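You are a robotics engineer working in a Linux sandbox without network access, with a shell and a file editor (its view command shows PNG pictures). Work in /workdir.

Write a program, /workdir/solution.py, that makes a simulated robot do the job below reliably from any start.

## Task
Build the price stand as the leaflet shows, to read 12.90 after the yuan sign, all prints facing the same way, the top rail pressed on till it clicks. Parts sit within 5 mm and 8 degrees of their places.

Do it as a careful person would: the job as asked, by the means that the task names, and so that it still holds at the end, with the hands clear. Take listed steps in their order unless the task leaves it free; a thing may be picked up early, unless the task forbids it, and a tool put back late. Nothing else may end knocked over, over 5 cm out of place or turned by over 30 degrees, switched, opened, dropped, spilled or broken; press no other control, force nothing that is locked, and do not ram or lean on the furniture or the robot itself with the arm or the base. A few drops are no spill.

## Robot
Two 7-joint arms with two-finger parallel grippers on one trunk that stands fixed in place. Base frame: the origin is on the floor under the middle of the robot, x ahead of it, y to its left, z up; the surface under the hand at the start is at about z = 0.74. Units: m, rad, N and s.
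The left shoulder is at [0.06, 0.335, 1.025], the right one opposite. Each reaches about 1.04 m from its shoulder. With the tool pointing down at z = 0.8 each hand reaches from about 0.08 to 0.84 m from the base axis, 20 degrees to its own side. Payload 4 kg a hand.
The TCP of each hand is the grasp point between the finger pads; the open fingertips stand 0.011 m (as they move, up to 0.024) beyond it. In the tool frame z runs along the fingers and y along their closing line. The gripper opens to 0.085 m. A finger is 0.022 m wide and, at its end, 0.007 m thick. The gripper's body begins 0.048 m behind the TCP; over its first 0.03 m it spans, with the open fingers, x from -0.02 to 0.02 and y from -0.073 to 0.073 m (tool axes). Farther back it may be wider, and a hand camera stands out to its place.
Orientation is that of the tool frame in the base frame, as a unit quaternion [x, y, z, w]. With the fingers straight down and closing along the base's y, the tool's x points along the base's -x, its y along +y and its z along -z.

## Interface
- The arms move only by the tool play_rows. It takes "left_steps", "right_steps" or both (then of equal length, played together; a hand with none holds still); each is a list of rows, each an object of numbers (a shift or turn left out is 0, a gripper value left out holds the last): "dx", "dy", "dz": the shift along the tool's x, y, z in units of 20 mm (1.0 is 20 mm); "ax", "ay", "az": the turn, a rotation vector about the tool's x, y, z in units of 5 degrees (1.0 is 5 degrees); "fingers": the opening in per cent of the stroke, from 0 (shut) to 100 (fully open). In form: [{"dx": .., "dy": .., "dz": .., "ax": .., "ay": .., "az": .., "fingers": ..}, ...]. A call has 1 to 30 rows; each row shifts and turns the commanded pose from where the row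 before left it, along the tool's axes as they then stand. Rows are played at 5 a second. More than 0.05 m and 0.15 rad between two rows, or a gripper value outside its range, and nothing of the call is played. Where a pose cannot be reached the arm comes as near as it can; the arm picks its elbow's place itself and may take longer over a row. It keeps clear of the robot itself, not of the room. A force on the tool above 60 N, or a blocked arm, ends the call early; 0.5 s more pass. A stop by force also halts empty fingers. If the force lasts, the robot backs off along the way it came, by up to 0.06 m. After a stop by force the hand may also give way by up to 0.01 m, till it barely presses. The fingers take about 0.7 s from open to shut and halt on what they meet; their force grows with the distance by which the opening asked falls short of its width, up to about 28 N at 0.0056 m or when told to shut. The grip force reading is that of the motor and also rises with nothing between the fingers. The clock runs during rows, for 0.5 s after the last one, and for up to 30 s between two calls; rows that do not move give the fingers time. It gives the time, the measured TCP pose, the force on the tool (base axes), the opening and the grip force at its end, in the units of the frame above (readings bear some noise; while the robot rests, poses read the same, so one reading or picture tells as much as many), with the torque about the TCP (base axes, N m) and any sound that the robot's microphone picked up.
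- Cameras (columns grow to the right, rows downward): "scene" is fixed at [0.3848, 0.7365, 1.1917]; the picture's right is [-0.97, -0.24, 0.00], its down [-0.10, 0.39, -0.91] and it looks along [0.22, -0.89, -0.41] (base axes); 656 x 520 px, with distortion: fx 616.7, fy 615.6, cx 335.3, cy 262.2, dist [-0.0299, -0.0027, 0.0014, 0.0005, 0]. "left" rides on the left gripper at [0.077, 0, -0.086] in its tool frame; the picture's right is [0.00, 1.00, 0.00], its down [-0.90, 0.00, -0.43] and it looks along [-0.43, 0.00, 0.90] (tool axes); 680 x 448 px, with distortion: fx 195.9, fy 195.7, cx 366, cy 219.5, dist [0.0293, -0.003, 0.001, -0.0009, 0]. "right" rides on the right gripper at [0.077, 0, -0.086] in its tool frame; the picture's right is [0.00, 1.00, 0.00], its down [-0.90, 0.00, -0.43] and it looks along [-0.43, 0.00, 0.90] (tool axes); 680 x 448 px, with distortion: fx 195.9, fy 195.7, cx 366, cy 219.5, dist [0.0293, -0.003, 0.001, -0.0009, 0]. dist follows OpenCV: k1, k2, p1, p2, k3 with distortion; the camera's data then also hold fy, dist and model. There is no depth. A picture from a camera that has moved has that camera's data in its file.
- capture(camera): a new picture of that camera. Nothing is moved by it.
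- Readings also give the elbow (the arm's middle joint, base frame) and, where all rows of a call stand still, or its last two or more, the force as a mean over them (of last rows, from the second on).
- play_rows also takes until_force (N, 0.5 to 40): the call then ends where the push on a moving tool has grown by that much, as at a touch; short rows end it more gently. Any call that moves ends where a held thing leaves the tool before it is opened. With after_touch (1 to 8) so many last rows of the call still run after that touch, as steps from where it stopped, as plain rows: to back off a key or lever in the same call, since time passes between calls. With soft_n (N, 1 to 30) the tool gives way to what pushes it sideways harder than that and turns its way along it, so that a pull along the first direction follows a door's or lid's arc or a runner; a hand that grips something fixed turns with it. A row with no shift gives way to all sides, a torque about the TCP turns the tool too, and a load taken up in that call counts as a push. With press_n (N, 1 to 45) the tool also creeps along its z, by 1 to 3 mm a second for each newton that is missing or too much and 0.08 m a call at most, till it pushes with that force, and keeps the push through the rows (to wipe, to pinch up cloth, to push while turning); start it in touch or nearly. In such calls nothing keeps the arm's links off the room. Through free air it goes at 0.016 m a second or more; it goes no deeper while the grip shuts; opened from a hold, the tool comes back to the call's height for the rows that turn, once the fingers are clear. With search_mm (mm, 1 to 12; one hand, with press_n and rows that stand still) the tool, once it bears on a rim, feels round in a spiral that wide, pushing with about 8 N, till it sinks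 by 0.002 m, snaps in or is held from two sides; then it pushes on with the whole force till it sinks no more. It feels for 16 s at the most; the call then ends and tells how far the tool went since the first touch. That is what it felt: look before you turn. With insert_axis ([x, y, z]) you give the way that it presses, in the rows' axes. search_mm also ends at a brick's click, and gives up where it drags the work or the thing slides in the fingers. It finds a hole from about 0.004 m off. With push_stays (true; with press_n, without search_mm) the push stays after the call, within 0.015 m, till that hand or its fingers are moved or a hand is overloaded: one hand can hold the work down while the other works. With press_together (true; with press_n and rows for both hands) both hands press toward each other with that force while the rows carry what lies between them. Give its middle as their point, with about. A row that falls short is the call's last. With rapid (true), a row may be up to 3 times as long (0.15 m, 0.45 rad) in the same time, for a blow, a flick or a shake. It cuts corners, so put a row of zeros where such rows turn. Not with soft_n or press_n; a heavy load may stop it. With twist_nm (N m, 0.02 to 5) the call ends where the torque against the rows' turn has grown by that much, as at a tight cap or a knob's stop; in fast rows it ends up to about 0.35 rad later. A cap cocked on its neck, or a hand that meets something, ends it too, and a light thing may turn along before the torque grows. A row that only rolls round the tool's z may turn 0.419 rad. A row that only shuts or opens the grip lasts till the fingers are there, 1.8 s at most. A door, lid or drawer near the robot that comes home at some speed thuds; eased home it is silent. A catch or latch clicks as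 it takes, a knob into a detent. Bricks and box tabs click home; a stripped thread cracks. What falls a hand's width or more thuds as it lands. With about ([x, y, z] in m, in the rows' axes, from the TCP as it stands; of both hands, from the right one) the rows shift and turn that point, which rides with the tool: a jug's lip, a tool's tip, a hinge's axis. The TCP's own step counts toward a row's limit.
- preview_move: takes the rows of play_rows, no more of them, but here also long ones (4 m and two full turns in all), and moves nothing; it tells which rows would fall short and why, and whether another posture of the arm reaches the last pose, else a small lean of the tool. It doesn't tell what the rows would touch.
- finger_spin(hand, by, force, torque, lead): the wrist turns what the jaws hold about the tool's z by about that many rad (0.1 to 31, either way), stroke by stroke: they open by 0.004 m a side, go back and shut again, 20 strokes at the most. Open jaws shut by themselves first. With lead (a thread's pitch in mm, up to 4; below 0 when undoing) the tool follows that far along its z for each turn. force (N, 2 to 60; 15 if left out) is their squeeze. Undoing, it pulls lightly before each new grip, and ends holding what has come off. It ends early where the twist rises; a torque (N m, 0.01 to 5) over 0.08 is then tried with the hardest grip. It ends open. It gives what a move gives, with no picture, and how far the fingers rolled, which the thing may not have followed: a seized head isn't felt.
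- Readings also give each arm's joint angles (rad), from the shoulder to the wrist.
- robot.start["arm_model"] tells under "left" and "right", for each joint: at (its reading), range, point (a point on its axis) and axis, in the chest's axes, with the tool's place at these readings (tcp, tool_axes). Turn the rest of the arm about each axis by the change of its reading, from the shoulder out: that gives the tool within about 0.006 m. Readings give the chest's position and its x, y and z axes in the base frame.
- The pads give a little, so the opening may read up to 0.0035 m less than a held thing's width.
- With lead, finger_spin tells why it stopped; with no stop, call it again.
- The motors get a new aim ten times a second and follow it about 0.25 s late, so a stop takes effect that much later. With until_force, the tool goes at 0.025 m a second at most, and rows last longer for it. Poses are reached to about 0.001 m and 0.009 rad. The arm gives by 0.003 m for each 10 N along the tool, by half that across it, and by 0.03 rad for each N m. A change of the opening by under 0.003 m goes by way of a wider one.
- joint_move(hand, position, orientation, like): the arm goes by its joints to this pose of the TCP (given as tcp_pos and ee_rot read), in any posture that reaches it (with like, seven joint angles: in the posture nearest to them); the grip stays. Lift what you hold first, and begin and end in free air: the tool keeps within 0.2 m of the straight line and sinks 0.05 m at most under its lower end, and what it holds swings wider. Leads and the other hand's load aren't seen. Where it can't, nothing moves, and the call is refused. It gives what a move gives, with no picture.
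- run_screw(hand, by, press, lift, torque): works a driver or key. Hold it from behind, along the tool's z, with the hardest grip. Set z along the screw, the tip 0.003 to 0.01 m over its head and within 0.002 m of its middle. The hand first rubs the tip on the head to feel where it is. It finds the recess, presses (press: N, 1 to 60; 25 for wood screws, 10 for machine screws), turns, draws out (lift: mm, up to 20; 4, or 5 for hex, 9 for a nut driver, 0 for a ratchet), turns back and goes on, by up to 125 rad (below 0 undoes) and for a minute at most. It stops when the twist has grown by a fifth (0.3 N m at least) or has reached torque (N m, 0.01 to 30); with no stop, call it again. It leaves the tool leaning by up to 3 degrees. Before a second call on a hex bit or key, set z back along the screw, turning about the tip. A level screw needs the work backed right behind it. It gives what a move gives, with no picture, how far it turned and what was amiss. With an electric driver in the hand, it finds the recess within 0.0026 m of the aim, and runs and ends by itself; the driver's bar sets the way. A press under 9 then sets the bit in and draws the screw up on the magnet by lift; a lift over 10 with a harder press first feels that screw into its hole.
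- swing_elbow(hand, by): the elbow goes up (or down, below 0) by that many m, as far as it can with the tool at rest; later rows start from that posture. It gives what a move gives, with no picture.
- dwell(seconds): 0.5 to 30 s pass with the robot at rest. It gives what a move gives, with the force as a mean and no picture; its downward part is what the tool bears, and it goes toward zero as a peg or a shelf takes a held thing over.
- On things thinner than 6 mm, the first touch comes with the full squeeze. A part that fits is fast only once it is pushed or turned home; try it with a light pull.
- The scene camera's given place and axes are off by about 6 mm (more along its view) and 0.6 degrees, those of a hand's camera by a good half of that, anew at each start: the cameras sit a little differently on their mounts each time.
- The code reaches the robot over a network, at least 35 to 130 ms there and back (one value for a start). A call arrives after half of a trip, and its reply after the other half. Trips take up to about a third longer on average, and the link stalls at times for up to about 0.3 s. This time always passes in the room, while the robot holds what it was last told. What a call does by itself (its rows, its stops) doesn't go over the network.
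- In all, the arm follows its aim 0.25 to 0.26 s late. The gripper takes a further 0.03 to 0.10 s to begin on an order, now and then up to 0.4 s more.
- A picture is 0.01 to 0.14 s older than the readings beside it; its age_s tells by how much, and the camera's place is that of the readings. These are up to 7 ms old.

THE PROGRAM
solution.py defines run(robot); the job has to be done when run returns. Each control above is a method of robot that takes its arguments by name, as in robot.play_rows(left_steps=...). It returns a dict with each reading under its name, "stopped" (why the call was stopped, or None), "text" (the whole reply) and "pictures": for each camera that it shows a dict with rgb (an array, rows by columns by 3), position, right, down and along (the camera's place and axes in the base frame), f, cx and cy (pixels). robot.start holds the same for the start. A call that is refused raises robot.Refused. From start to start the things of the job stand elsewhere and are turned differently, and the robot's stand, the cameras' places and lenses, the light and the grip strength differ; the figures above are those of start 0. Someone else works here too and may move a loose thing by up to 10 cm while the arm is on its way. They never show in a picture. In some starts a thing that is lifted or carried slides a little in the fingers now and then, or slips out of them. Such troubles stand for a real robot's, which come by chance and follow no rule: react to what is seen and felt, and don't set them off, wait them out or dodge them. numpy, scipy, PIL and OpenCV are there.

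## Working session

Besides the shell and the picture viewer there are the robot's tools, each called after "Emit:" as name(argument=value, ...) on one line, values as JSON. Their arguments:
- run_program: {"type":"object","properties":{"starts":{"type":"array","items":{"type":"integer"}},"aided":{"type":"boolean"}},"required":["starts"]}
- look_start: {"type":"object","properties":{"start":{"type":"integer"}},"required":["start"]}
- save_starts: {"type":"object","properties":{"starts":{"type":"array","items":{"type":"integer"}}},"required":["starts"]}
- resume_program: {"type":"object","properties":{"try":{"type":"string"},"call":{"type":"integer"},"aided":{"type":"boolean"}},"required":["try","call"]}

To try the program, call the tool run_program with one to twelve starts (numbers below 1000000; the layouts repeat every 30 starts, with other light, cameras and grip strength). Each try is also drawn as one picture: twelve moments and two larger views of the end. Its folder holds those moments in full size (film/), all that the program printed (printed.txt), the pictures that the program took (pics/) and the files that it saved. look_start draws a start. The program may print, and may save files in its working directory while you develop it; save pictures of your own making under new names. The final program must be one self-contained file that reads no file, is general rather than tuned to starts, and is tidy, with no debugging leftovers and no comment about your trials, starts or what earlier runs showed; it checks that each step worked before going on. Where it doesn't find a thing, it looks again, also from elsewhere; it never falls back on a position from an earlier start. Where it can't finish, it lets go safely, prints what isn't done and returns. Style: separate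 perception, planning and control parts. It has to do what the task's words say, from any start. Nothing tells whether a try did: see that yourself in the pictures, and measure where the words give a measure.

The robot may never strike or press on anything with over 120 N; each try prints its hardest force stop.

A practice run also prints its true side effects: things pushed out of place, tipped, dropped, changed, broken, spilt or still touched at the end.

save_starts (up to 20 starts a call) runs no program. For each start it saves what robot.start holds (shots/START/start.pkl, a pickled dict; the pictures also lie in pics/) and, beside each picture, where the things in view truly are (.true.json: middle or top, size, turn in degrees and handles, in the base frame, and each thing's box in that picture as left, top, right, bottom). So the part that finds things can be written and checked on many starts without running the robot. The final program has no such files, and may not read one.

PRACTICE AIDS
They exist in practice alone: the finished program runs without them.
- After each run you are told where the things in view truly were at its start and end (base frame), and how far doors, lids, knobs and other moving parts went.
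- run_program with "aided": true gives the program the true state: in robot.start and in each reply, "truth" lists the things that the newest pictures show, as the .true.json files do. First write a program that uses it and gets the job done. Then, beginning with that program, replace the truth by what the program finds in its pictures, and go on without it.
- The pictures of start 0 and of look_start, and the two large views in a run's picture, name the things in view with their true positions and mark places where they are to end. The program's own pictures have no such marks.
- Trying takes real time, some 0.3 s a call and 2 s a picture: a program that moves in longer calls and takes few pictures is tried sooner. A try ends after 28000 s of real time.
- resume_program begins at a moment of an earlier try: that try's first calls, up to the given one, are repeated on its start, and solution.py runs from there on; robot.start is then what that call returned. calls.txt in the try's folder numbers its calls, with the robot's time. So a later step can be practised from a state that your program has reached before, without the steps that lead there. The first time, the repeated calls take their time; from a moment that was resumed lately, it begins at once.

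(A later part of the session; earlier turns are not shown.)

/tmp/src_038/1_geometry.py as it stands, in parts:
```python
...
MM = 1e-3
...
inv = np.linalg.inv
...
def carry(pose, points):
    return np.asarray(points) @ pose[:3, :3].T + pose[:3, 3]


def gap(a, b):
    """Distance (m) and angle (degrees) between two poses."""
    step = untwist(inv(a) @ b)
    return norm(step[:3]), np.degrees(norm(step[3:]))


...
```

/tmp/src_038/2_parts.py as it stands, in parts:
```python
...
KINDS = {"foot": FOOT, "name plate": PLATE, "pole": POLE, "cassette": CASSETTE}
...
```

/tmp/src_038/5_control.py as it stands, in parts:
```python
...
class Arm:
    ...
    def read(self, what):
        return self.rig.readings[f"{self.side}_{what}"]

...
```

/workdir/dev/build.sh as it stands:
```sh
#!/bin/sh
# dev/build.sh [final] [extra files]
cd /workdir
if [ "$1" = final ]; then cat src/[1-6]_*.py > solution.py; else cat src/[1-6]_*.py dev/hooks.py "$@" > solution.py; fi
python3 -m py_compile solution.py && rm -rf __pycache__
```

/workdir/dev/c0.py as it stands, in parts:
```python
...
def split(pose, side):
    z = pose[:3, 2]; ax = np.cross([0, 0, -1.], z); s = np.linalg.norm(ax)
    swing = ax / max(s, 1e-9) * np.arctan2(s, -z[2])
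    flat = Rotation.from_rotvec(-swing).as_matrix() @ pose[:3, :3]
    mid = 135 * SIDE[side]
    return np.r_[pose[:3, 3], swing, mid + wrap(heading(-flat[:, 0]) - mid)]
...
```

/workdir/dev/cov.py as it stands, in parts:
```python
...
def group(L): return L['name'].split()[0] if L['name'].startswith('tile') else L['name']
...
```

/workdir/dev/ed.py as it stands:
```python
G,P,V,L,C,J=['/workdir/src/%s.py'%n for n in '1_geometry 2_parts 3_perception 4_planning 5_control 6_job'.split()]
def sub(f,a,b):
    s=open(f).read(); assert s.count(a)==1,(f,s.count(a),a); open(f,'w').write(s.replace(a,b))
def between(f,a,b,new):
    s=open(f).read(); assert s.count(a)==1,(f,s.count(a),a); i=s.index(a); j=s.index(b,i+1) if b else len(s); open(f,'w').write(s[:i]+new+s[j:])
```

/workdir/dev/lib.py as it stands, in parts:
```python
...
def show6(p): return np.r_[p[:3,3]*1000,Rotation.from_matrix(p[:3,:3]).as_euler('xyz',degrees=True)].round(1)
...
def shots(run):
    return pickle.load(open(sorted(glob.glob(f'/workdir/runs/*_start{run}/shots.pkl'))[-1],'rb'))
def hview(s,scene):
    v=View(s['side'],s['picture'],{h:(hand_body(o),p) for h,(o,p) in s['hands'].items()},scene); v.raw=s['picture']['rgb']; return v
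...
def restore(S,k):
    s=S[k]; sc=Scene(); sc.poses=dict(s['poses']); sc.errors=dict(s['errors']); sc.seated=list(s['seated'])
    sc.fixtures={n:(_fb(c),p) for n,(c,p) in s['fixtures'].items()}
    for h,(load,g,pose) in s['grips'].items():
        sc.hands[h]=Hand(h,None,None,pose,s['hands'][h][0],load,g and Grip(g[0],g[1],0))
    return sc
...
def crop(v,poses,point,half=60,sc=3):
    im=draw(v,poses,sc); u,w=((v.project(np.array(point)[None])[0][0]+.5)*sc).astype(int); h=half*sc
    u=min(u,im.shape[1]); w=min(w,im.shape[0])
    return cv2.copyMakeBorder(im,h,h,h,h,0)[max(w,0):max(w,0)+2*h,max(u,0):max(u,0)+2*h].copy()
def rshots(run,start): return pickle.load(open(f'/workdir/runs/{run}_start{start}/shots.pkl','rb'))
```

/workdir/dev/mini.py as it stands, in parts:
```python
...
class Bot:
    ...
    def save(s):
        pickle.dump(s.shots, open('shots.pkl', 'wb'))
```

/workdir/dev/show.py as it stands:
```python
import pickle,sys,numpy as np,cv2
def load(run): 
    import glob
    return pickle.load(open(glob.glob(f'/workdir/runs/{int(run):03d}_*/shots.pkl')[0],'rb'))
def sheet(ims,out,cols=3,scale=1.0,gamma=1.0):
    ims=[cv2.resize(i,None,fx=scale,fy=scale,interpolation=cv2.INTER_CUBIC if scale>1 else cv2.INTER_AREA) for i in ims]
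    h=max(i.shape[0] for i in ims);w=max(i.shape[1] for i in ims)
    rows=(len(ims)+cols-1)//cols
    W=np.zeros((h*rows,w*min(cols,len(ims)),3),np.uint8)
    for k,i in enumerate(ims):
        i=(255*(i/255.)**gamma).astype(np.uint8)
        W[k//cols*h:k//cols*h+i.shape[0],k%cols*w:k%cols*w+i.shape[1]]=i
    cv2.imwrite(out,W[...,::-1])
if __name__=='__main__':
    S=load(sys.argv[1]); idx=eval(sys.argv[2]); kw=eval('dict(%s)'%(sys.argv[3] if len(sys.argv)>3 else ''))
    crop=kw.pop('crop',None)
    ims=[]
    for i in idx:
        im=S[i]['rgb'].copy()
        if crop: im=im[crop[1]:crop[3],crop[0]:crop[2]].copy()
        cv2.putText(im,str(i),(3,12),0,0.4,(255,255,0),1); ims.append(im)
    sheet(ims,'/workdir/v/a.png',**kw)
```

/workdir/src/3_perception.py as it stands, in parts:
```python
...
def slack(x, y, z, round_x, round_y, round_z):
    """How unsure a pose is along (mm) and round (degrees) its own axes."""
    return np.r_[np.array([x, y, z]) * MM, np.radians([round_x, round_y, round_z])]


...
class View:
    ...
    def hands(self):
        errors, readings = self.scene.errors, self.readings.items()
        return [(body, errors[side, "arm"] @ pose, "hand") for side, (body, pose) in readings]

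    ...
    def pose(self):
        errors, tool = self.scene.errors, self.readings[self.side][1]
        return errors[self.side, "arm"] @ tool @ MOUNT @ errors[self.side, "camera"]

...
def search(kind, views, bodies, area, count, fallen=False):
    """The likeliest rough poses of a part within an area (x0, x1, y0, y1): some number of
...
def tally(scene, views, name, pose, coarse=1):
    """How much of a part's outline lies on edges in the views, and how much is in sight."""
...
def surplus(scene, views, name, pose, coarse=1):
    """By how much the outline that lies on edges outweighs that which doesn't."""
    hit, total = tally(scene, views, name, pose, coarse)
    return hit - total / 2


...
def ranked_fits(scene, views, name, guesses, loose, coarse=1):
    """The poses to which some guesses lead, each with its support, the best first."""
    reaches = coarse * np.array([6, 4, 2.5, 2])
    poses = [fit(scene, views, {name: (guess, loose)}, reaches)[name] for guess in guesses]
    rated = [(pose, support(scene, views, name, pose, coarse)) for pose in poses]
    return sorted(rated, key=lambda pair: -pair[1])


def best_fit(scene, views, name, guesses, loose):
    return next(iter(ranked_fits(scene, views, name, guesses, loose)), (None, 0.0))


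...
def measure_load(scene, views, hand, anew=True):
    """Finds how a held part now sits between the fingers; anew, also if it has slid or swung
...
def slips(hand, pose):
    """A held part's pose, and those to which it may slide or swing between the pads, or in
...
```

View /workdir/v/a.png

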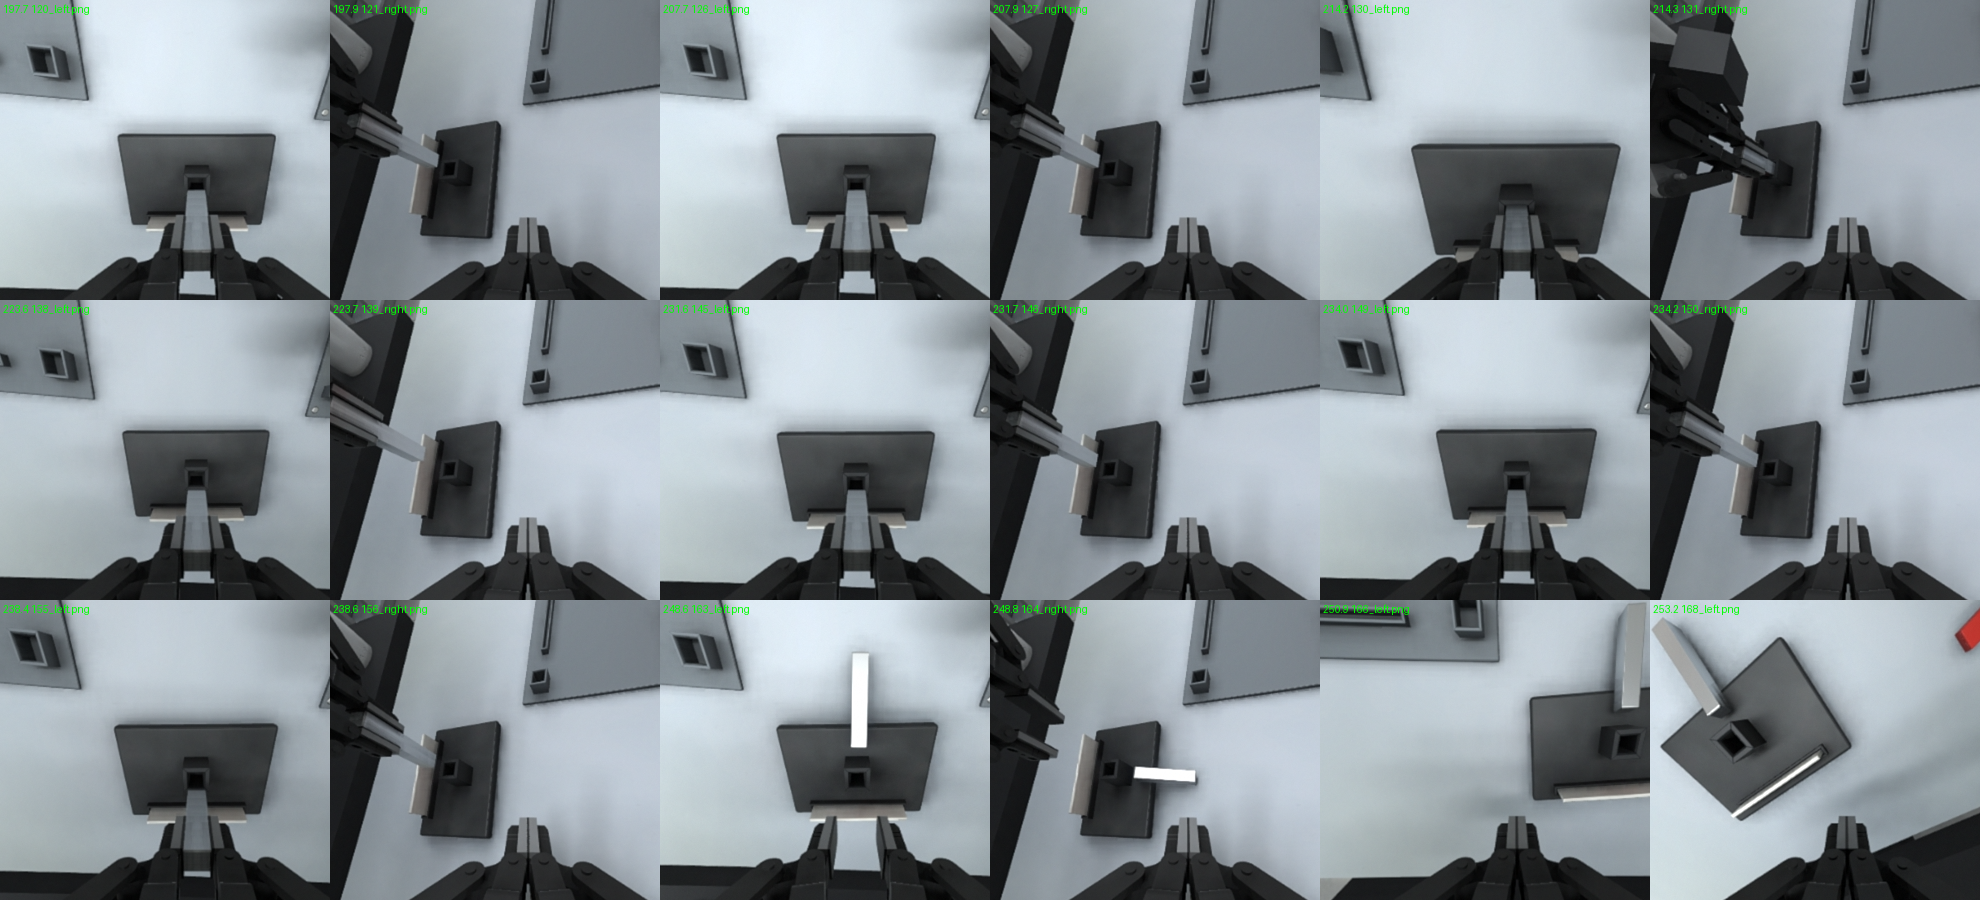

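```bash
cd /workdir && sh dev/build.sh && grep -n "def measure_load" -A48 src/3_perception.py | cut -d- -f2- | cut -c1-110
```

```text
766:def measure_load(scene, views, hand, anew=True):
    """Finds how a held part now sits between the fingers; anew, also if it has slid or swung
    far. Gives the fit's support."""
    name, axes = hand.load, abs(hand.grip.pose[:3, :3])
    loose = (slack(2, 0.3, 3, 0.5, 1.5, 0.7).reshape(2, 3) @ axes.T).ravel()
    expected = hand.pose @ inv(hand.grip.pose)

    def merit(pose):
        distance, angle = gap(pose, expected)
        return surplus(scene, views, name, pose) - min(distance / (2 * MM), 3) - min(angle / 2, 4)

    def best_of(guesses):
        fits = ranked_fits(scene, views, name, guesses, loose)
        return max(fits, key=lambda pair: (is_pinched(hand, pair[0]), merit(pair[0])))

    guesses = slips(hand, slid(scene, views, name, expected)) if anew else [expected]
    pose, share = best_of(guesses)
    distance, angle = gap(pose, expected)
    if anew and (distance > 6 * MM or angle > 4):
        pose, share = best_of(glides(hand, pose))
    if anew and share < SURE:
        pose, share = best_of([pose, *glides(hand, expected)])
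    if share > SURE:
        scene.poses[name] = pose
        hand.grip = replace(hand.grip, pose=inv(pose) @ hand.pose)
    return share


def is_pinched(hand, pose):
    """Whether a hand's load would be between the pads at a pose."""
    x, z = np.mgrid[-9:10:3, -30:0:3].reshape(2, -1) * MM
    pad = np.c_[x, np.full(len(x), hand.opening / 2), z + finger_reach(hand.opening)]
    return KINDS[hand.load].body.distance(carry(inv(pose) @ hand.pose, pad)).min() < 3 * MM


def slips(hand, pose):
    """A held part's pose, and those to which it may slide or swing between the pads, or in
    which it may hang askew from their tips."""
    down, tips = -hand.pose[2, :3] * [1, 0, 1], finger_reach(hand.opening) * Z
    moves = [shift(*down * depth * MM) for depth in (0, -12, -6, 6, 12, 19, 26)]
    lowest = moves[-1]
    moves += [about(tips, turn("x", angle)) @ lowest for angle in (-17, -10, 10, 17)]
    moves += [about(15 * MM * Z, turn("y", angle)) for angle in (-30, -18, -8, 8, 18, 30)]
    return [hand.pose @ move @ inv(hand.pose) @ pose for move in moves]


def glides(hand, pose):
    """Poses of a held part that share one of its long edges with a given pose, or nearly."""
    closing, middle = hand.grip.pose[:3, 1], KINDS[hand.load].body.middle
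```

Emit:
run_program(starts=[514])

```text
start 514: the program ran to its end; ended at 824 s after 526 calls; force stops 0; side effects: none; picture: runs/039_start514/film.png
truly, at the start (base frame, m): price stand foot middle [0.623, 0.017, 0.766], turned -86.0 degrees; square pole middle [0.555, 0.17, 0.788], turned -90.0 degrees; figure cassette middle [0.74, 0.26, 0.796], turned -90.0 degrees; yuan sign tile middle [0.55, -0.26, 0.777], turned -90.0 degrees; figure one tile middle [0.7, -0.14, 0.777], turned -90.0 degrees; figure two tile middle [0.625, -0.2, 0.777], turned -90.0 degrees; figure nine tile middle [0.55, -0.14, 0.777], turned -90.0 degrees; figure nought tile middle [0.625, -0.14, 0.777], turned -90.0 degrees; sale star middle [0.701, -0.245, 0.784], turned -90.0 degrees; name plate middle [0.555, 0.29, 0.764], turned -90.0 degrees; top rail middle [0.446, 0.034, 0.752], turned -104.0 degrees; figure five tile middle [0.55, -0.2, 0.777], turned -90.0 degrees; cup price ticket middle [0.645, 0.46, 0.767], turned -180.0 degrees; figure seven tile middle [0.625, -0.26, 0.777], turned -90.0 degrees; shelf divider middle [0.665, 0.505, 0.791], turned 0.0 degrees; shelf divider middle [0.665, 0.55, 0.791], turned 0.0 degrees
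truly, at the end (base frame, m): price stand foot middle [0.441, 0.02, 0.766], turned -86.0 degrees; square pole middle [0.452, 0.02, 0.8], turned -86.0 degrees; figure cassette middle [0.453, 0.02, 0.864], turned -85.0 degrees; yuan sign tile middle [0.446, 0.1, 0.882], turned -85.0 degrees; figure one tile middle [0.45, 0.06, 0.882], turned -85.0 degrees; figure two tile middle [0.453, 0.02, 0.882], turned -85.0 degrees; figure nine tile middle [0.456, -0.019, 0.882], turned -85.0 degrees; figure nought tile middle [0.459, -0.059, 0.882], turned -85.0 degrees; sale star middle [0.453, 0.02, 0.956], turned -85.0 degrees; name plate middle [0.398, 0.017, 0.776], turned -86.0 degrees; top rail middle [0.453, 0.02, 0.918], turned -85.0 degrees; figure five tile middle [0.55, -0.2, 0.777], turned -90.0 degrees; figure seven tile middle [0.625, -0.26, 0.777], turned -90.0 degrees; cup price ticket middle [0.645, 0.46, 0.767], turned -180.0 degrees; shelf divider middle [0.665, 0.505, 0.791], turned 0.0 degrees; shelf divider middle [0.665, 0.55, 0.791], turned 0.0 degrees
The price stand is built.
```

```bash
cd /workdir && sh dev/build.sh final; sed -n '/do_step  pole/,/do_step  cassette/p' runs/039_start514/log.txt | cut -c1-170; grep -E "^ *[0-9.]+ +pole \(" runs/039_start514/log.txt
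```

```text
 191.3  do_step  pole
 191.3    take_hold  pole
 198.1      go left [ 554.  169.  861.   -0.    0. -178.] j67 [ 54. -18.] ey 0.2529
 198.1      confirm pole [26] sup 0.47 moved (-0.5 0.0 -0.0|-0.0 -0.0 -0.2) 
 198.1      close_on left pole grasp(left w16 o36 (0.0 0.0 74.1|180.0 0.0 180.0))
 199.3        . play_ left {'until_force': 8} [553.6 169.6 849.4] 0.0359 [-0.5, 0.0, 0.3]  []
 204.3        . play_ left {'until_force': 5} [555.1 168.9 820.1] 0.0359 [0.5, 0.4, 0.5]  []
 205.5        . play_ left {} [554.5 168.6 819.7] 0.016 [-0.1, -0.5, -0.8]  []
 206.9    insert  left
 209.8      go left [ 450.   19.  890.   -0.   -1. -176.] j67 [ 56. -41.] ey 0.1863
 209.8      confirm foot [27, 28] sup 0.82 moved (0.2 -0.4 0.4|-0.0 0.0 -0.1) 
 209.8      load pole [27, 28] sup 0.64 slid (0.4 0.1 -17.9|-0.2 0.3 0.1)  off seat (0.4 -0.2 40.2|0.1 0.3 0.2)
 216.2      . play_ left {'until_force': 8} [450.8  19.5 889.1] 0.016 [0.5, -0.7, -0.7]  []
 220.3      confirm foot [29, 30] sup 0.82 moved (-0.1 -0.2 -0.0|0.0 0.0 0.0) 
 220.3      load pole [29, 30] sup 0.60 slid (0.6 0.1 -0.2|-0.0 -0.4 0.0)  off seat (-0.4 0.8 39.2|0.1 -0.3 0.2)
 221.6      . play_ left {'until_force': 8} [449.6  20.  888.5] 0.016 [-0.1, -0.3, -0.5]  []
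 223.7      confirm foot [31, 32] sup 0.79 moved (0.1 0.4 0.0|-0.0 0.0 -0.0) 
 223.7      load pole [31, 32] sup 0.59 slid (-0.6 0.1 -0.0|-0.1 -0.1 0.0)  off seat (0.3 0.1 39.5|0.0 -0.2 0.2)
 225.9      . play_ left {'until_force': 4} [450.3  19.8 876.8] 0.016 [-0.5, 0.3, -0.3]  []
 230.2      . play_ left {'press_n': 10.0} [451.   19.3 831.8] 0.016 [-1.5, 0.9, 9.4]  []
 230.2      load pole [33, 34] sup 0.37 slid (-0.2 -0.1 -0.5|0.2 -0.3 0.0)  off seat (-0.6 0.3 -18.3|0.2 -0.3 0.2)
 233.2      . play_ left {'press_n': 2} [450.7  19.6 831.9] 0.016 [2.9, -1.8, 1.7]  []
 235.8      SETBACK the pole didn't go in
 237.4    insert  left
 239.2      go left [ 449.   19.  909.   -0.   -1. -176.] j67 [ 58. -42.] ey 0.1908
 239.2      confirm foot [35, 36] sup 0.81 moved (-0.2 -0.2 0.1|0.0 -0.0 -0.0) 
 239.2      load pole [35, 36] sup 0.71 slid (-2.4 0.1 24.4|0.0 7.6 0.2)  off seat (-2.4 0.9 84.2|0.2 7.8 -0.0)
 239.2      SETBACK the pole has shifted in the fingers
 246.8    insert  left
 248.0      go left [ 456.   20.  885.   -1.    7. -176.] j67 [ 64. -37.] ey 0.1858
 248.0      confirm foot [37, 38] sup 0.86 moved (0.1 -0.5 0.0|0.0 -0.0 0.0) 
 248.0      load pole [37, 38] sup 0.65 slid (-1.9 0.0 3.8|-0.1 -1.1 0.0)  off seat (-2.1 -0.2 62.6|-0.3 -1.3 -0.1)
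 252.0      . play_ left {'until_force': 8} [454.5  20.8 864.9] 0.016 [-1.0, 1.9, 6.1]  []
 256.2      confirm foot [39, 40] sup 0.86 moved (0.1 0.1 -0.1|-0.0 0.0 -0.0) 
 256.2      load pole [39, 40] sup 0.71 slid (1.0 -0.0 -1.6|0.0 0.9 0.1)  off seat (-0.6 0.9 40.5|0.4 1.4 0.1)
 257.5      . play_ left {'until_force': 8} [454.7  18.9 861.8] 0.016 [6.5, 3.3, 28.5]  []
 261.6      confirm foot [41, 42] sup 0.83 moved (-0.1 0.0 -0.1|-0.0 0.0 0.0) 
 261.6      load pole [41, 42] sup 0.74 slid (0.6 -0.0 -0.1|0.0 0.9 0.1)  off seat (1.4 1.0 38.6|0.1 0.6 0.4)
 262.9      . play_ left {'until_force': 8} [454.6  19.  861.8] 0.016 [2.5, -2.7, 23.1]  []
 267.1      confirm foot [43, 44] sup 0.85 moved (0.2 -0.1 0.1|-0.0 0.0 -0.0) 
 267.1      load pole [43, 44] sup 0.76 slid (0.7 0.1 -0.3|-0.0 0.0 -0.1)  off seat (0.9 -0.7 37.7|-0.2 0.0 0.1)
 268.4      . play_ left {'until_force': 8} [456.1  20.6 861.6] 0.016 [-0.3, -2.1, 17.5]  []
 273.7      . play_ left {'until_force': 4} [456.1  21.1 861.6] 0.016 [0.3, 0.1, 0.7]  []
 275.5      . play_ left {'press_n': 5} [456.1  21.2 861.6] 0.016 [1.3, -0.9, 4.1]  []
 287.0      . play_ left {'press_n': 10.0, 'search_mm': 4} [461.5  20.8 855.1] 0.016 [0.8, -1.6, 0.8]  ['the left went: [0.0055, -0.0004, -0.0063]', 'stopped in row 5 (le
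 291.3      . play_ left {'press_n': 10.0} [462.1  20.3 853.9] 0.016 [-0.1, -0.2, 9.1]  []
 291.3      load pole [45, 46] sup 0.63 slid (-0.7 -0.0 0.3|0.0 -0.2 0.0)  off seat (-5.2 -0.1 30.6|-0.1 -1.1 0.4)
 294.1      . play_ left {'press_n': 2} [462.1  20.3 853.8] 0.016 [0.5, -1.2, 0.8]  []
 295.3      SETBACK the pole didn't go in
 297.0    insert  left
 298.8      go left [ 455.   20.  882.   -1.    7. -176.] j67 [ 64. -36.] ey 0.183
 298.8      confirm foot [47, 48] sup 0.84 moved (-0.1 -0.0 -0.1|-0.0 0.0 -0.0) 
 298.8      load pole [47, 48] sup 0.71 slid (0.7 -0.0 -0.5|0.0 -0.2 0.0)  off seat (-0.2 -0.2 59.2|0.3 -0.1 -0.0)
 302.1      . play_ left {'until_force': 8} [455.7  20.  861.8] 0.016 [-0.6, 0.1, -0.7]  []
 304.2      confirm foot [49, 50] sup 0.85 moved (0.1 -0.1 -0.0|-0.0 0.0 -0.0) 
 304.2      load pole [49, 50] sup 0.75 slid (0.5 0.1 -0.7|-0.0 0.3 -0.0)  off seat (0.7 0.1 39.2|0.3 0.5 -0.0)
 305.4      . play_ left {'until_force': 8} [457.4  19.2 863.3] 0.016 [-0.8, 0.4, 0.4]  []
 306.4      confirm foot [51, 52] sup 0.85 moved (-0.1 0.1 0.1|0.0 -0.0 0.0) 
 306.4      load pole [51, 52] sup 0.74 slid (0.3 0.0 -0.0|-0.0 0.2 0.0)  off seat (0.5 -0.2 38.0|-0.1 0.0 0.1)
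 308.3      . play_ left {'until_force': 4} [457.4  20.  861.5] 0.016 [-0.5, -0.5, 0.2]  []
 310.1      . play_ left {'press_n': 5} [457.3  19.8 861.5] 0.016 [0.7, -0.3, 3.0]  []
 314.0      . play_ left {'press_n': 10.0, 'search_mm': 4} [459.7  19.6 855.1] 0.016 [-0.5, -0.1, 0.0]  ['the left went: [0.0026, -0.0001, -0.0064]', 'stopped in row 5 (l
 318.2      . play_ left {'press_n': 10.0} [460.6  19.5 853.3] 0.016 [0.1, 0.1, 9.7]  []
 318.2      load pole [53, 54] sup 0.65 slid (-1.3 -0.1 0.4|0.1 0.3 0.1)  off seat (-4.8 0.3 28.9|-0.5 0.8 0.4)
 323.2      . play_ left {'press_n': 2} [460.2  19.4 853. ] 0.016 [1.1, -1.7, 3.4]  []
 324.5      SETBACK the pole didn't go in
 326.1    set_down  left 
 329.4      go right [ 360. -370. 1000.   -0.   -0.  -90.] j67 [64. 97.] ey -0.3404
 333.2      go left [ 590.   80.  856.   -1.    8. -176.] j67 [ 76. -26.] ey 0.2031
 338.6      . play_ left {'until_force': 3} [589.3  79.6 811.1] 0.016 [-0.1, 0.6, 0.2]  []
 341.0    find_again  pole
 343.9      go left [550. -65. 908.   0.   0. 180.] j67 [ 76. -38.] ey 0.1266
 346.7      go left [ 482.  187.  908.   -0.    0. -150.] j67 [ 54. -43.] ey 0.2565
 353.3      go left [436. 115. 905.  26. -15.  60.] j67 [68. 46.] ey 0.1914
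 353.3      study  pole (578.1 78.5 739.4|0.3 -0.4 -175.9)
 356.7        go left [487. 127. 837.   0.  -0.  90.] j67 [48. 50.] ey 0.285
 358.8        go left [633. 166. 837.   0.   0. 120.] j67 [62. 37.] ey 0.2787
 362.3        go left [664.  45. 854.  26. -15.  60.] j67 [81. 71.] ey 0.1174
 362.3      survey  False
 367.0        go left [500. 200. 950.   8. -29.  15.] j67 [36. 94.] ey 0.3099
 368.7        go left [630. 170. 950.   5. -19.  15.] j67 [ 54. 121.] ey 0.308
 372.4        go left [600. 120. 950.   0.  -0.  90.] j67 [75. 62.] ey 0.2688
 375.9        go left [520. 200. 950.  -0. -10. 180.] j67 [ 49. -16.] ey 0.2752
 380.4        go left [470.  80. 950. -25.   0.  90.] j67 [48. 79.] ey 0.3448
 383.8        go left [ 360.  370. 1000.    0.   -0.   90.] j67 [65. 96.] ey 0.3436
 387.5        go right [ 500. -200.  950.   -8.  -29.  -15.] j67 [36. 94.] ey -0.3068
 389.2        go right [ 630. -170.  950.   -5.  -19.  -15.] j67 [ 53. 121.] ey -0.3086
 393.2        go right [ 600. -120.  950.   -0.   -0.  -90.] j67 [75. 62.] ey -0.2668
 396.7        go right [ 520. -200.  950.    0.  -10. -180.] j67 [ 50. -16.] ey -0.2732
 401.2        go right [470. -80. 950.  25.   0. -90.] j67 [47. 78.] ey -0.3503
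 401.2      survey  True
 407.0        go right [ 360. -370. 1000.   -0.   -0.  -90.] j67 [63. 97.] ey -0.3437
 410.4        go left [400. 150. 970.   6. -24.  15.] j67 [48. 90.] ey 0.3209
 413.9        go left [620. 280. 950.  17. -10.  60.] j67 [67. 86.] ey 0.3238
 417.0        go left [400. 300. 970.   0.   0. 120.] j67 [59. 52.] ey 0.349
 418.9        go left [ 360.  370. 1000.    0.   -0.   90.] j67 [65. 97.] ey 0.3429
 423.0        go right [ 400. -150.  970.   -6.  -24.  -15.] j67 [49. 89.] ey -0.3215
 426.7        go right [ 620. -280.  950.  -17.  -10.  -60.] j67 [67. 85.] ey -0.3223
 429.7        go right [ 400. -300.  970.   -0.    0. -120.] j67 [59. 50.] ey -0.3495
 429.7      SETBACK the pole isn't to be seen
 435.9    find_again  pole
 438.9      go left [473. 178. 908.   0.  -0.  60.] j67 [56. 85.] ey 0.3382
 441.4      go left [691. 178. 908.   0.   0. 120.] j67 [81. 42.] ey 0.28
 444.2      go left [499. -60. 892.  13.   8. 150.] j67 [ 93. -14.] ey 0.0939
 444.2      study  pole (578.2 78.4 740.2|-0.1 -0.3 -175.2)
 447.5        go left [491.  24. 838.   0.   0. 150.] j67 [53. -8.] ey 0.1861
 449.6        go left [530. 169. 838.   0.   0. 180.] j67 [ 49. -17.] ey 0.2477
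 456.9        go left [545. 164. 855.  15. -26.  30.] j67 [40. 66.] ey 0.2289
 456.9    take_hold  pole
 462.5      go right [ 499. -214.  873.   42.    0. -150.] j67 [49. 65.] ey -0.4593
 469.7      go left [ 579.   79.  858.   -0.   -0. -175.] j67 [ 61. -29.] ey 0.1973
 469.7      confirm pole [83] sup 0.44 moved (3.1 0.4 0.0|0.0 0.0 -0.1) 
 469.7      close_on left pole grasp(left w16 o36 (0.0 0.0 74.1|180.0 0.0 180.0))
 471.0        . play_ left {'until_force': 8} [575.6  78.  848. ] 0.0361 [-0.2, 0.7, -0.5]  []
 473.1        . play_ left {'until_force': 5} [575.7  79.5 818.3] 0.0361 [0.7, -0.4, -0.8]  []
 474.1        . play_ left {} [575.7  78.6 818.6] 0.0161 [-0.3, 0.6, 0.9]  []
 475.5    insert  left
 477.4      go left [ 448.   19.  891.   -0.   -1. -176.] j67 [ 57. -41.] ey 0.183
 477.4      confirm foot [84, 85] sup 0.81 moved (0.1 0.1 -0.0|0.0 0.0 0.1) 
 477.4      load pole [84, 85] sup 0.74 slid (-1.9 0.0 -2.0|-0.1 -0.7 0.0)  off seat (-3.3 0.1 56.1|-0.3 -0.9 0.1)
 480.6      . play_ left {'until_force': 8} [445.   19.7 873.6] 0.0161 [-1.1, 0.1, -0.4]  []
 484.9      confirm foot [86, 87] sup 0.80 moved (0.0 0.5 0.0|-0.0 -0.0 -0.1) 
 484.9      load pole [86, 87] sup 0.71 slid (-0.7 0.0 -0.8|-0.1 -0.3 -0.0)  off seat (-0.3 0.2 38.2|0.1 0.2 0.1)
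 486.9      . play_ left {'until_force': 4} [445.9  18.8 864.8] 0.0161 [2.9, 0.2, -1.1]  []
 491.2      . play_ left {'press_n': 10.0} [447.6  18.7 836.5] 0.0161 [1.3, 1.3, 8.6]  []
 494.9      check_seat pole [88, 89] sup 0.78 off seat (-0.6 -0.3 0.7|-0.1 -0.7 -0.3) home 
 494.9  do_step  cassette
  44.0      pole (553.5 168.2 746.0|0.3 -0.0 -177.9) 0.71 
```

```bash
cd /workdir && grep -n "^def " dev/lib.py | cut -c1-170; grep -n "def surplus" -B0 -A14 src/3_perception.py | cut -d- -f2- ; grep -n "def support" -A12 src/3_perception.py | cut -d- -f2-; grep -n "def ranked_fits" -A16 src/3_perception.py | cut -d- -f2-; cat dev/t_hand.py | cut -c1-200 | head -30
```

```text
7:def tpose(t): return shift(t['centre'][0],t['centre'][1],t['foot_top_z'][0])@turn('z',t['yaw'])
8:def camT(s):
10:def mkview(s,scene,given=False):
14:def draw(v,poses,sc=2,edges=True,rows=448):
21:def show6(p): return np.r_[p[:3,3]*1000,Rotation.from_matrix(p[:3,:3]).as_euler('xyz',degrees=True)].round(1)
22:def calibrated(run):
33:def ortho(v,M,plane,lim,res=.2,off=0.,bodies=()):
42:def shots(run):
44:def hview(s,scene):
46:def truths(S): return {n:tpose(t) for s in S for n,t in s['truth'].items() if n}
48:def restore(S,k):
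55:def _fb(c):
58:def crop(v,poses,point,half=60,sc=3):
62:def rshots(run,start): return pickle.load(open(f'/workdir/runs/{run}_start{start}/shots.pkl','rb'))
509:def surplus(scene, views, name, pose, coarse=1):
    """By how much the outline that lies on edges outweighs that which doesn't."""
    hit, total = tally(scene, views, name, pose, coarse)
    return hit - total / 2


def slid(scene, views, name, pose):
    """A loose part's pose, shifted along one of its sides if its ends then fit clearly better."""
    if name not in LOOSE_PARTS:
        return pose
    steps = itertools.product(LOOSE_PARTS[name], np.arange(-0.11, 0.11, 0.005))
    poses = [pose @ shift(*axis * step) for axis, step in steps if abs(step) > 6 * MM]
    rated = [surplus(scene, views, name, other, 2) for other in poses]
    better = max(rated) > max(surplus(scene, views, name, pose, 2), 0) + 3
    return poses[np.argmax(rated)] if better else pose
503:def support(scene, views, name, pose, coarse=1):
    """The share of a part's outline that lies on edges; low if little of it is in sight."""
    hit, total = tally(scene, views, name, pose, coarse)
    return hit / (total + 8)


def surplus(scene, views, name, pose, coarse=1):
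    """By how much the outline that lies on edges outweighs that which doesn't."""
    hit, total = tally(scene, views, name, pose, coarse)
    return hit - total / 2


def slid(scene, views, name, pose):
570:def ranked_fits(scene, views, name, guesses, loose, coarse=1):
    """The poses to which some guesses lead, each with its support, the best first."""
    reaches = coarse * np.array([6, 4, 2.5, 2])
    poses = [fit(scene, views, {name: (guess, loose)}, reaches)[name] for guess in guesses]
    rated = [(pose, support(scene, views, name, pose, coarse)) for pose in poses]
    return sorted(rated, key=lambda pair: -pair[1])


def best_fit(scene, views, name, guesses, loose):
    return next(iter(ranked_fits(scene, views, name, guesses, loose)), (None, 0.0))


def jolted_fit(scene, views, name, guesses):
    """As best_fit for a loose part, which is then jolted to get it off wrong edges nearby."""
    rng, middle = np.random.default_rng(0), KINDS[name].body.middle
    pose, share = best_fit(scene, views, name, guesses, LOOSE)
    for _ in range(4):
import sys
exec(open('/workdir/dev/lib.py').read().replace('/workdir/src',sys.argv[1]))
import re
out=[]
for d in sorted(sum([glob.glob('/workdir/runs/%s_start*'%r) for r in ('029','031','032')],[])):
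    S=pickle.load(open(d+'/shots.pkl','rb')); prev=''
    for l in open(d+'/log.txt'):
        m=re.search(r'(check_seat|load|confirm) (pole|name plate) \[([\d, ]+)\]',l)
        if 'insert' in l or 'press_n' in l: prev='anew'
        if not m: continue
        what,n,ks=m.group(1),m.group(2),[int(x) for x in m.group(3).split(',')]
        sc=restore(S,ks[-1]); V=[hview(S[k],sc) for k in ks]
        if n not in sc.poses: continue
        p0=sc.poses[n]
        if what=='load':
            if prev!='anew': continue
            prev=''; s=measure_load(sc,V,[h for h in sc.hands.values() if h.load==n][0]); p=sc.poses[n]
        elif what=='check_seat':
            p0=sc.nearest_seat(n,p0); p,s=best_fit(sc,V,n,[sc.poses[n],*leanings(n,p0)],SEATED)
        else:
            what+=str(len(ks)); p,s=best_fit(sc,V,n,[p0],0.3*resting_slack(n,p0) if len(ks)==1 else slack(.5,.5,.5,.5,.3,1))
        out.append((what,n,d[-12:],ks[0],s,show6(inv(p0)@p)))
pickle.dump(out,open(sys.argv[2],'wb'))
```

```bash
cd /workdir && sed -n 44,61p dev/lib.py | cut -c1-220; OMP_NUM_THREADS=1 python3 - <<'E'
exec(open('/workdir/dev/lib.py').read())
S=rshots('039',514); tiles=[]
for ks in ([27,28],[35,36]):
    sc=restore(S,ks[-1]); V=[hview(S[k],sc) for k in ks]; hand=sc.hands['left']; name='pole'
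    exp=hand.pose@inv(hand.grip.pose); axes=abs(hand.grip.pose[:3,:3]); loose=(slack(2,.3,3,.5,1.5,.7).reshape(2,3)@axes.T).ravel()
    fits=ranked_fits(sc,V,name,slips(hand,exp),loose)
    print(ks)
    for p,s in fits[:9]: print('  ',show6(inv(exp)@p),round(s,2),[np.round(tally(sc,[v],name,p,1),1).tolist() for v in V],round(surplus(sc,V,name,p),1))
    best=fits[0][0]
    for p in (exp,best):
        for v in V: tiles.append(crop(v,{name:p},carry(exp,np.array([0,0,.03])),half=55,sc=3))
im=np.vstack([np.hstack(tiles[:4]),np.hstack(tiles[4:])])
from PIL import Image; Image.fromarray(im).save('v/a.png')
E
```

```text
def hview(s,scene):
    v=View(s['side'],s['picture'],{h:(hand_body(o),p) for h,(o,p) in s['hands'].items()},scene); v.raw=s['picture']['rgb']; return v
def truths(S): return {n:tpose(t) for s in S for n,t in s['truth'].items() if n}
SURVEYS=[210,223,222,219,220,224,212,232,213,217,237,239]
def restore(S,k):
    s=S[k]; sc=Scene(); sc.poses=dict(s['poses']); sc.errors=dict(s['errors']); sc.seated=list(s['seated'])
    sc.fixtures={n:(_fb(c),p) for n,(c,p) in s['fixtures'].items()}
    for h,(load,g,pose) in s['grips'].items():
        sc.hands[h]=Hand(h,None,None,pose,s['hands'][h][0],load,g and Grip(g[0],g[1],0))
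    return sc
_FB={}
def _fb(c):
    if c.tobytes() not in _FB: _FB[c.tobytes()]=Body(c,.03)
    return _FB[c.tobytes()]
def crop(v,poses,point,half=60,sc=3):
    im=draw(v,poses,sc); u,w=((v.project(np.array(point)[None])[0][0]+.5)*sc).astype(int); h=half*sc
    u=min(u,im.shape[1]); w=min(w,im.shape[0])
    return cv2.copyMakeBorder(im,h,h,h,h,0)[max(w,0):max(w,0)+2*h,max(u,0):max(u,0)+2*h].copy()
[27, 28]
   [  0.5   0.  -18.1  -0.1   0.4   0. ] 0.64 [[28.9, 33.6], [15.8, 28.6]] 13.6
   [ 0.7  0.1 13.7 -0.   0.5  0.1] 0.6 [[15.1, 23.4], [11.0, 11.8]] 8.5
   [-0.5  0.1  2.6 -0.2  0.7  0. ] 0.6 [[20.9, 34.1], [14.4, 16.4]] 10.0
   [-0.   0.1  1.7 -0.2  0.5  0. ] 0.6 [[20.3, 33.8], [14.7, 16.3]] 10.0
   [-3.4  0.   5.6 -0.   8.8  0.1] 0.6 [[25.3, 36.8], [11.8, 17.3]] 10.0
   [  1.5   0.1 -15.7  -0.3  -1.7   0. ] 0.58 [[24.2, 32.5], [14.1, 25.8]] 9.2
   [  1.5  -0.1 -20.9   0.2   1.3   0. ] 0.56 [[25.7, 32.7], [12.9, 28.2]] 8.1
   [ 4.3  0.1 -6.7 -0.1 -8.8  0. ] 0.56 [[25.1, 27.5], [6.1, 20.8]] 7.1
   [ 1.1  0.1 -1.4 -0.1 -0.2  0. ] 0.54 [[19.9, 34.0], [12.6, 18.1]] 6.4
[35, 36]
   [ 1.5 -0.1 13.3  0.  -0.8  0.1] 0.63 [[16.7, 31.7], [27.1, 29.4]] 13.2
   [ 6.  -0.1  4.9 -0.  -6.1 -0.1] 0.6 [[21.7, 31.9], [22.5, 34.2]] 11.1
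   [ 1.1  0.1  3.5 -0.2 -1.5  0.1] 0.58 [[18.3, 34.8], [26.4, 34.0]] 10.3
   [-0.6 -0.1 -3.1  0.1  2.2  0.2] 0.57 [[18.3, 37.5], [30.1, 38.9]] 10.1
   [ -0.4   0.  -11.4  -0.1   0.7   0.1] 0.55 [[16.3, 32.8], [31.2, 45.5]] 8.3
   [ 0.6  0.   1.8 -0.1 -0.3  0.1] 0.55 [[18.7, 35.3], [25.4, 37.0]] 7.9
   [ -2.1   0.  -23.2  -0.1   1.8   0.2] 0.46 [[14.6, 35.2], [30.5, 55.9]] -0.4
   [ -1.6   0.  -25.2  -0.1   1.5   0.2] 0.45 [[14.7, 35.5], [26.8, 48.5]] -0.5
   [-9.2  0.  -1.7 -0.1  9.9  0.2] 0.45 [[21.9, 41.9], [18.9, 41.6]] -0.9
```

View /workdir/v/a.png

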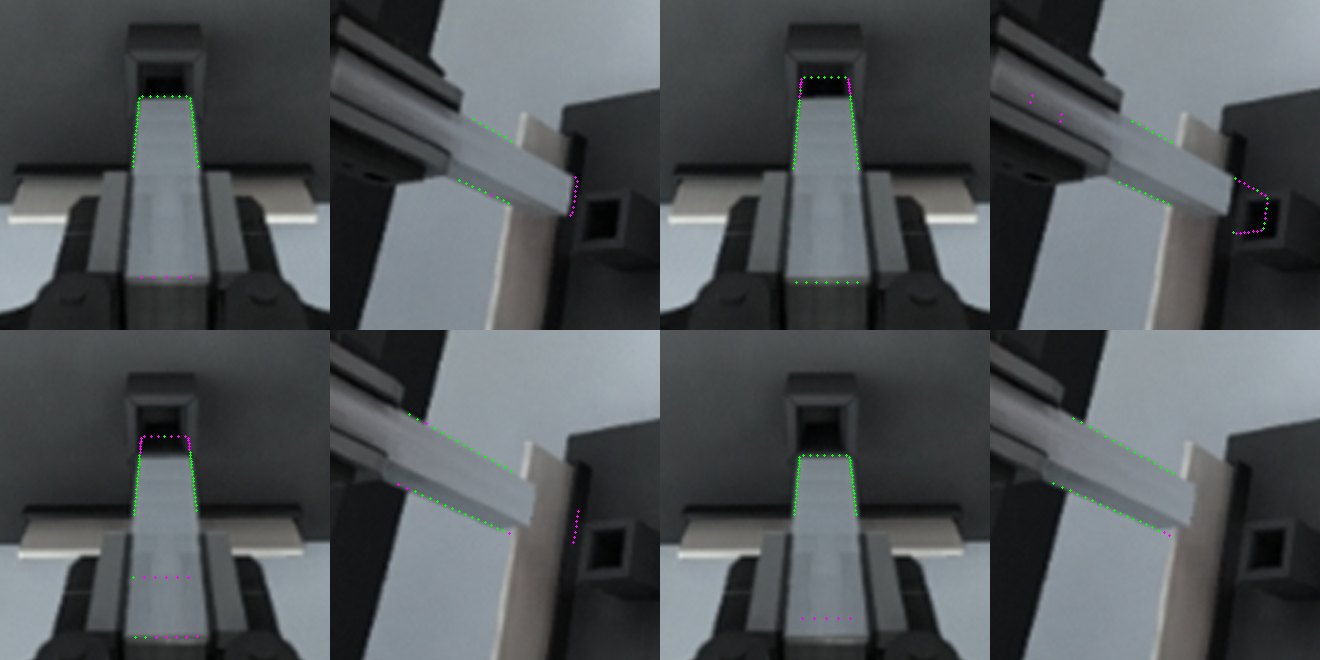

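```bash
cd /workdir && cat > dev/t_pole.py <<'E'
import sys
exec(open('/workdir/dev/lib.py').read())
import re
for d in sorted(sum([glob.glob('/workdir/runs/%s_start*'%r) for r in sys.argv[1:]],[])):
    try: S=pickle.load(open(d+'/shots.pkl','rb'))
    except Exception: continue
    L=open(d+'/log.txt').read().split('\n'); prev=''
    for i,l in enumerate(L):
        m=re.search(r'load (pole|name plate) \[([\d, ]+)\]',l)
        if ' insert ' in l: prev='anew'
        if not m or prev!='anew': continue
        prev=''; n,ks=m.group(1),[int(x) for x in m.group(2).split(',')]
        sc=restore(S,ks[-1]); V=[hview(S[k],sc) for k in ks]; hand=[h for h in sc.hands.values() if h.load==n][0]
        exp=hand.pose@inv(hand.grip.pose); axes=abs(hand.grip.pose[:3,:3]); loose=(slack(2,.3,3,.5,1.5,.7).reshape(2,3)@axes.T).ravel()
        p0,s0=best_fit(sc,V,n,[exp],loose); u0=surplus(sc,V,n,p0)
        s=measure_load(sc,V,hand); p=sc.poses[n]; dist,ang=gap(p,p0)
        if dist>3.5*MM or ang>3:
            nxt=[x for x in L[i:i+22] if 'SETBACK' in x or 'check_seat' in x][:1]
            print(d[-12:],n[:4],ks[0],show6(inv(exp)@p)[[0,2,4]],'sup %.2f/%.2f gain %.1f'%(s,s0,surplus(sc,V,n,p)-u0),'|',(nxt[0][-28:] if nxt else ''))
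E
(OMP_NUM_THREADS=1 python3 dev/t_pole.py 029 031 032 033 > /tmp/p1.txt 2>&1 &) ; OMP_NUM_THREADS=1 python3 dev/t_pole.py 034 035 036 037 039 025 > /tmp/p2.txt 2>&1; sleep 20; cat /tmp/p1.txt /tmp/p2.txt | cut -c1-140
```

```text
031_start450 pole 24 [-2.4  4.6  2.8] sup 0.71/0.65 gain 3.7 | ETBACK the pole didn't go in
031_start450 pole 32 [  0.2 -23.5  -4.3] sup 0.69/0.51 gain 10.7 | 0.5 -0.4|-1.2 0.8 0.1) home 
031_start452 pole 23 [  0.6 -25.5  -3.1] sup 0.72/0.61 gain 11.9 | .4 -0.6|-0.2 -0.3 0.5) home 
032_start421 name 15 [  2.3 -14.2   1.9] sup 0.86/0.58 gain 46.9 | .9 -0.5|-0.3 0.7 -0.3) home 
032_start421 pole 24 [ -6.  -19.2   3.1] sup 0.80/0.63 gain 18.8 | 0.1 0.4|0.2 -0.2 -0.1) home 
032_start424 pole 23 [ -7.2 -24.9   3.9] sup 0.47/0.08 gain 24.8 |  the left hand met something
032_start436 name 15 [ -4.  -17.4   2.2] sup 0.90/0.47 gain 77.3 | -0.5 0.6|6.4 0.4 -0.0) home 
032_start447 name 15 [  1.8 -11.4   0. ] sup 0.90/0.54 gain 54.8 |  -0.9 0.1|0.3 0.6 0.2) home 
032_start447 pole 22 [  0.5 -20.9  -0.3] sup 0.52/0.40 gain 10.5 |  the left hand met something
032_start447 pole 24 [-1.8  9.7 -0.1] sup 0.40/0.16 gain 4.8 | CK the pole left the fingers
035_start486 pole 112 [  0.2 -20.2   1.1] sup 0.54/0.31 gain 28.8 | e has shifted in the fingers
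039_start514 pole 27 [  0.4 -17.8   0.3] sup 0.64/0.60 gain 3.7 | ETBACK the pole didn't go in
039_start514 pole 35 [-2.4 24.4  7.6] sup 0.70/0.55 gain 9.8 | e has shifted in the fingers
```

```bash
cd /workdir && python3 - <<'E'
exec(open('/workdir/dev/ed.py').read())
sub(V,'''    expected = hand.pose @ inv(hand.grip.pose)

    def merit(pose):
        distance, angle = gap(pose, expected)
        return surplus(scene, views, name, pose) - min(distance / (2 * MM), 3) - min(angle / 2, 4)
''','''    expected = hand.pose @ inv(hand.grip.pose)
    proof = 7 if KINDS[name].look == "light" else 3  # a light part's end is easily mistaken

    def merit(pose):
        distance, angle = gap(pose, expected)
        doubt = min(distance / (2 * MM), proof) + min(angle / 2, 4)
        return surplus(scene, views, name, pose) - doubt
''')
E
(OMP_NUM_THREADS=1 python3 dev/t_pole.py 031 032 > /tmp/p1.txt 2>&1 &) ; OMP_NUM_THREADS=1 python3 dev/t_pole.py 035 039 > /tmp/p2.txt 2>&1; sleep 25; cat /tmp/p1.txt /tmp/p2.txt | cut -c1-75; sh dev/build.sh
```

```text
035_start486 pole 112 [  0.2 -20.2   1.1] sup 0.54/0.31 gain 28.8 | e has s
```

Emit:
run_program(starts=[514])

```text
start 514: the program ran to its end; ended at 735 s after 465 calls; force stops 0; side effects: none; picture: runs/040_start514/film.png
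truly, at the start (base frame, m): price stand foot middle [0.623, 0.017, 0.766], turned -86.0 degrees; square pole middle [0.555, 0.17, 0.788], turned -90.0 degrees; figure cassette middle [0.74, 0.26, 0.796], turned -90.0 degrees; yuan sign tile middle [0.55, -0.26, 0.777], turned -90.0 degrees; figure one tile middle [0.7, -0.14, 0.777], turned -90.0 degrees; figure two tile middle [0.625, -0.2, 0.777], turned -90.0 degrees; figure nine tile middle [0.55, -0.14, 0.777], turned -90.0 degrees; figure nought tile middle [0.625, -0.14, 0.777], turned -90.0 degrees; sale star middle [0.701, -0.245, 0.784], turned -90.0 degrees; name plate middle [0.555, 0.29, 0.764], turned -90.0 degrees; top rail middle [0.446, 0.034, 0.752], turned -104.0 degrees; figure five tile middle [0.55, -0.2, 0.777], turned -90.0 degrees; cup price ticket middle [0.645, 0.46, 0.767], turned -180.0 degrees; figure seven tile middle [0.625, -0.26, 0.777], turned -90.0 degrees; shelf divider middle [0.665, 0.505, 0.791], turned 0.0 degrees; shelf divider middle [0.665, 0.55, 0.791], turned 0.0 degrees
truly, at the end (base frame, m): price stand foot middle [0.441, 0.018, 0.766], turned -86.0 degrees; square pole middle [0.453, 0.019, 0.8], turned -86.0 degrees; figure cassette middle [0.453, 0.02, 0.864], turned -86.0 degrees; yuan sign tile middle [0.447, 0.099, 0.882], turned -86.0 degrees; figure one tile middle [0.45, 0.059, 0.882], turned -86.0 degrees; figure two tile middle [0.453, 0.02, 0.882], turned -86.0 degrees; figure nine tile middle [0.456, -0.02, 0.882], turned -86.0 degrees; figure nought tile middle [0.459, -0.06, 0.882], turned -86.0 degrees; sale star middle [0.455, 0.02, 0.956], turned -86.0 degrees; name plate middle [0.398, 0.016, 0.776], turned -86.0 degrees; top rail middle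 [0.453, 0.02, 0.918], turned -86.0 degrees; figure five tile middle [0.55, -0.2, 0.777], turned -90.0 degrees; figure seven tile middle [0.625, -0.26, 0.777], turned -90.0 degrees; cup price ticket middle [0.645, 0.46, 0.767], turned -180.0 degrees; shelf divider middle [0.665, 0.505, 0.791], turned 0.0 degrees; shelf divider middle [0.665, 0.55, 0.791], turned 0.0 degrees
The price stand is built.
```

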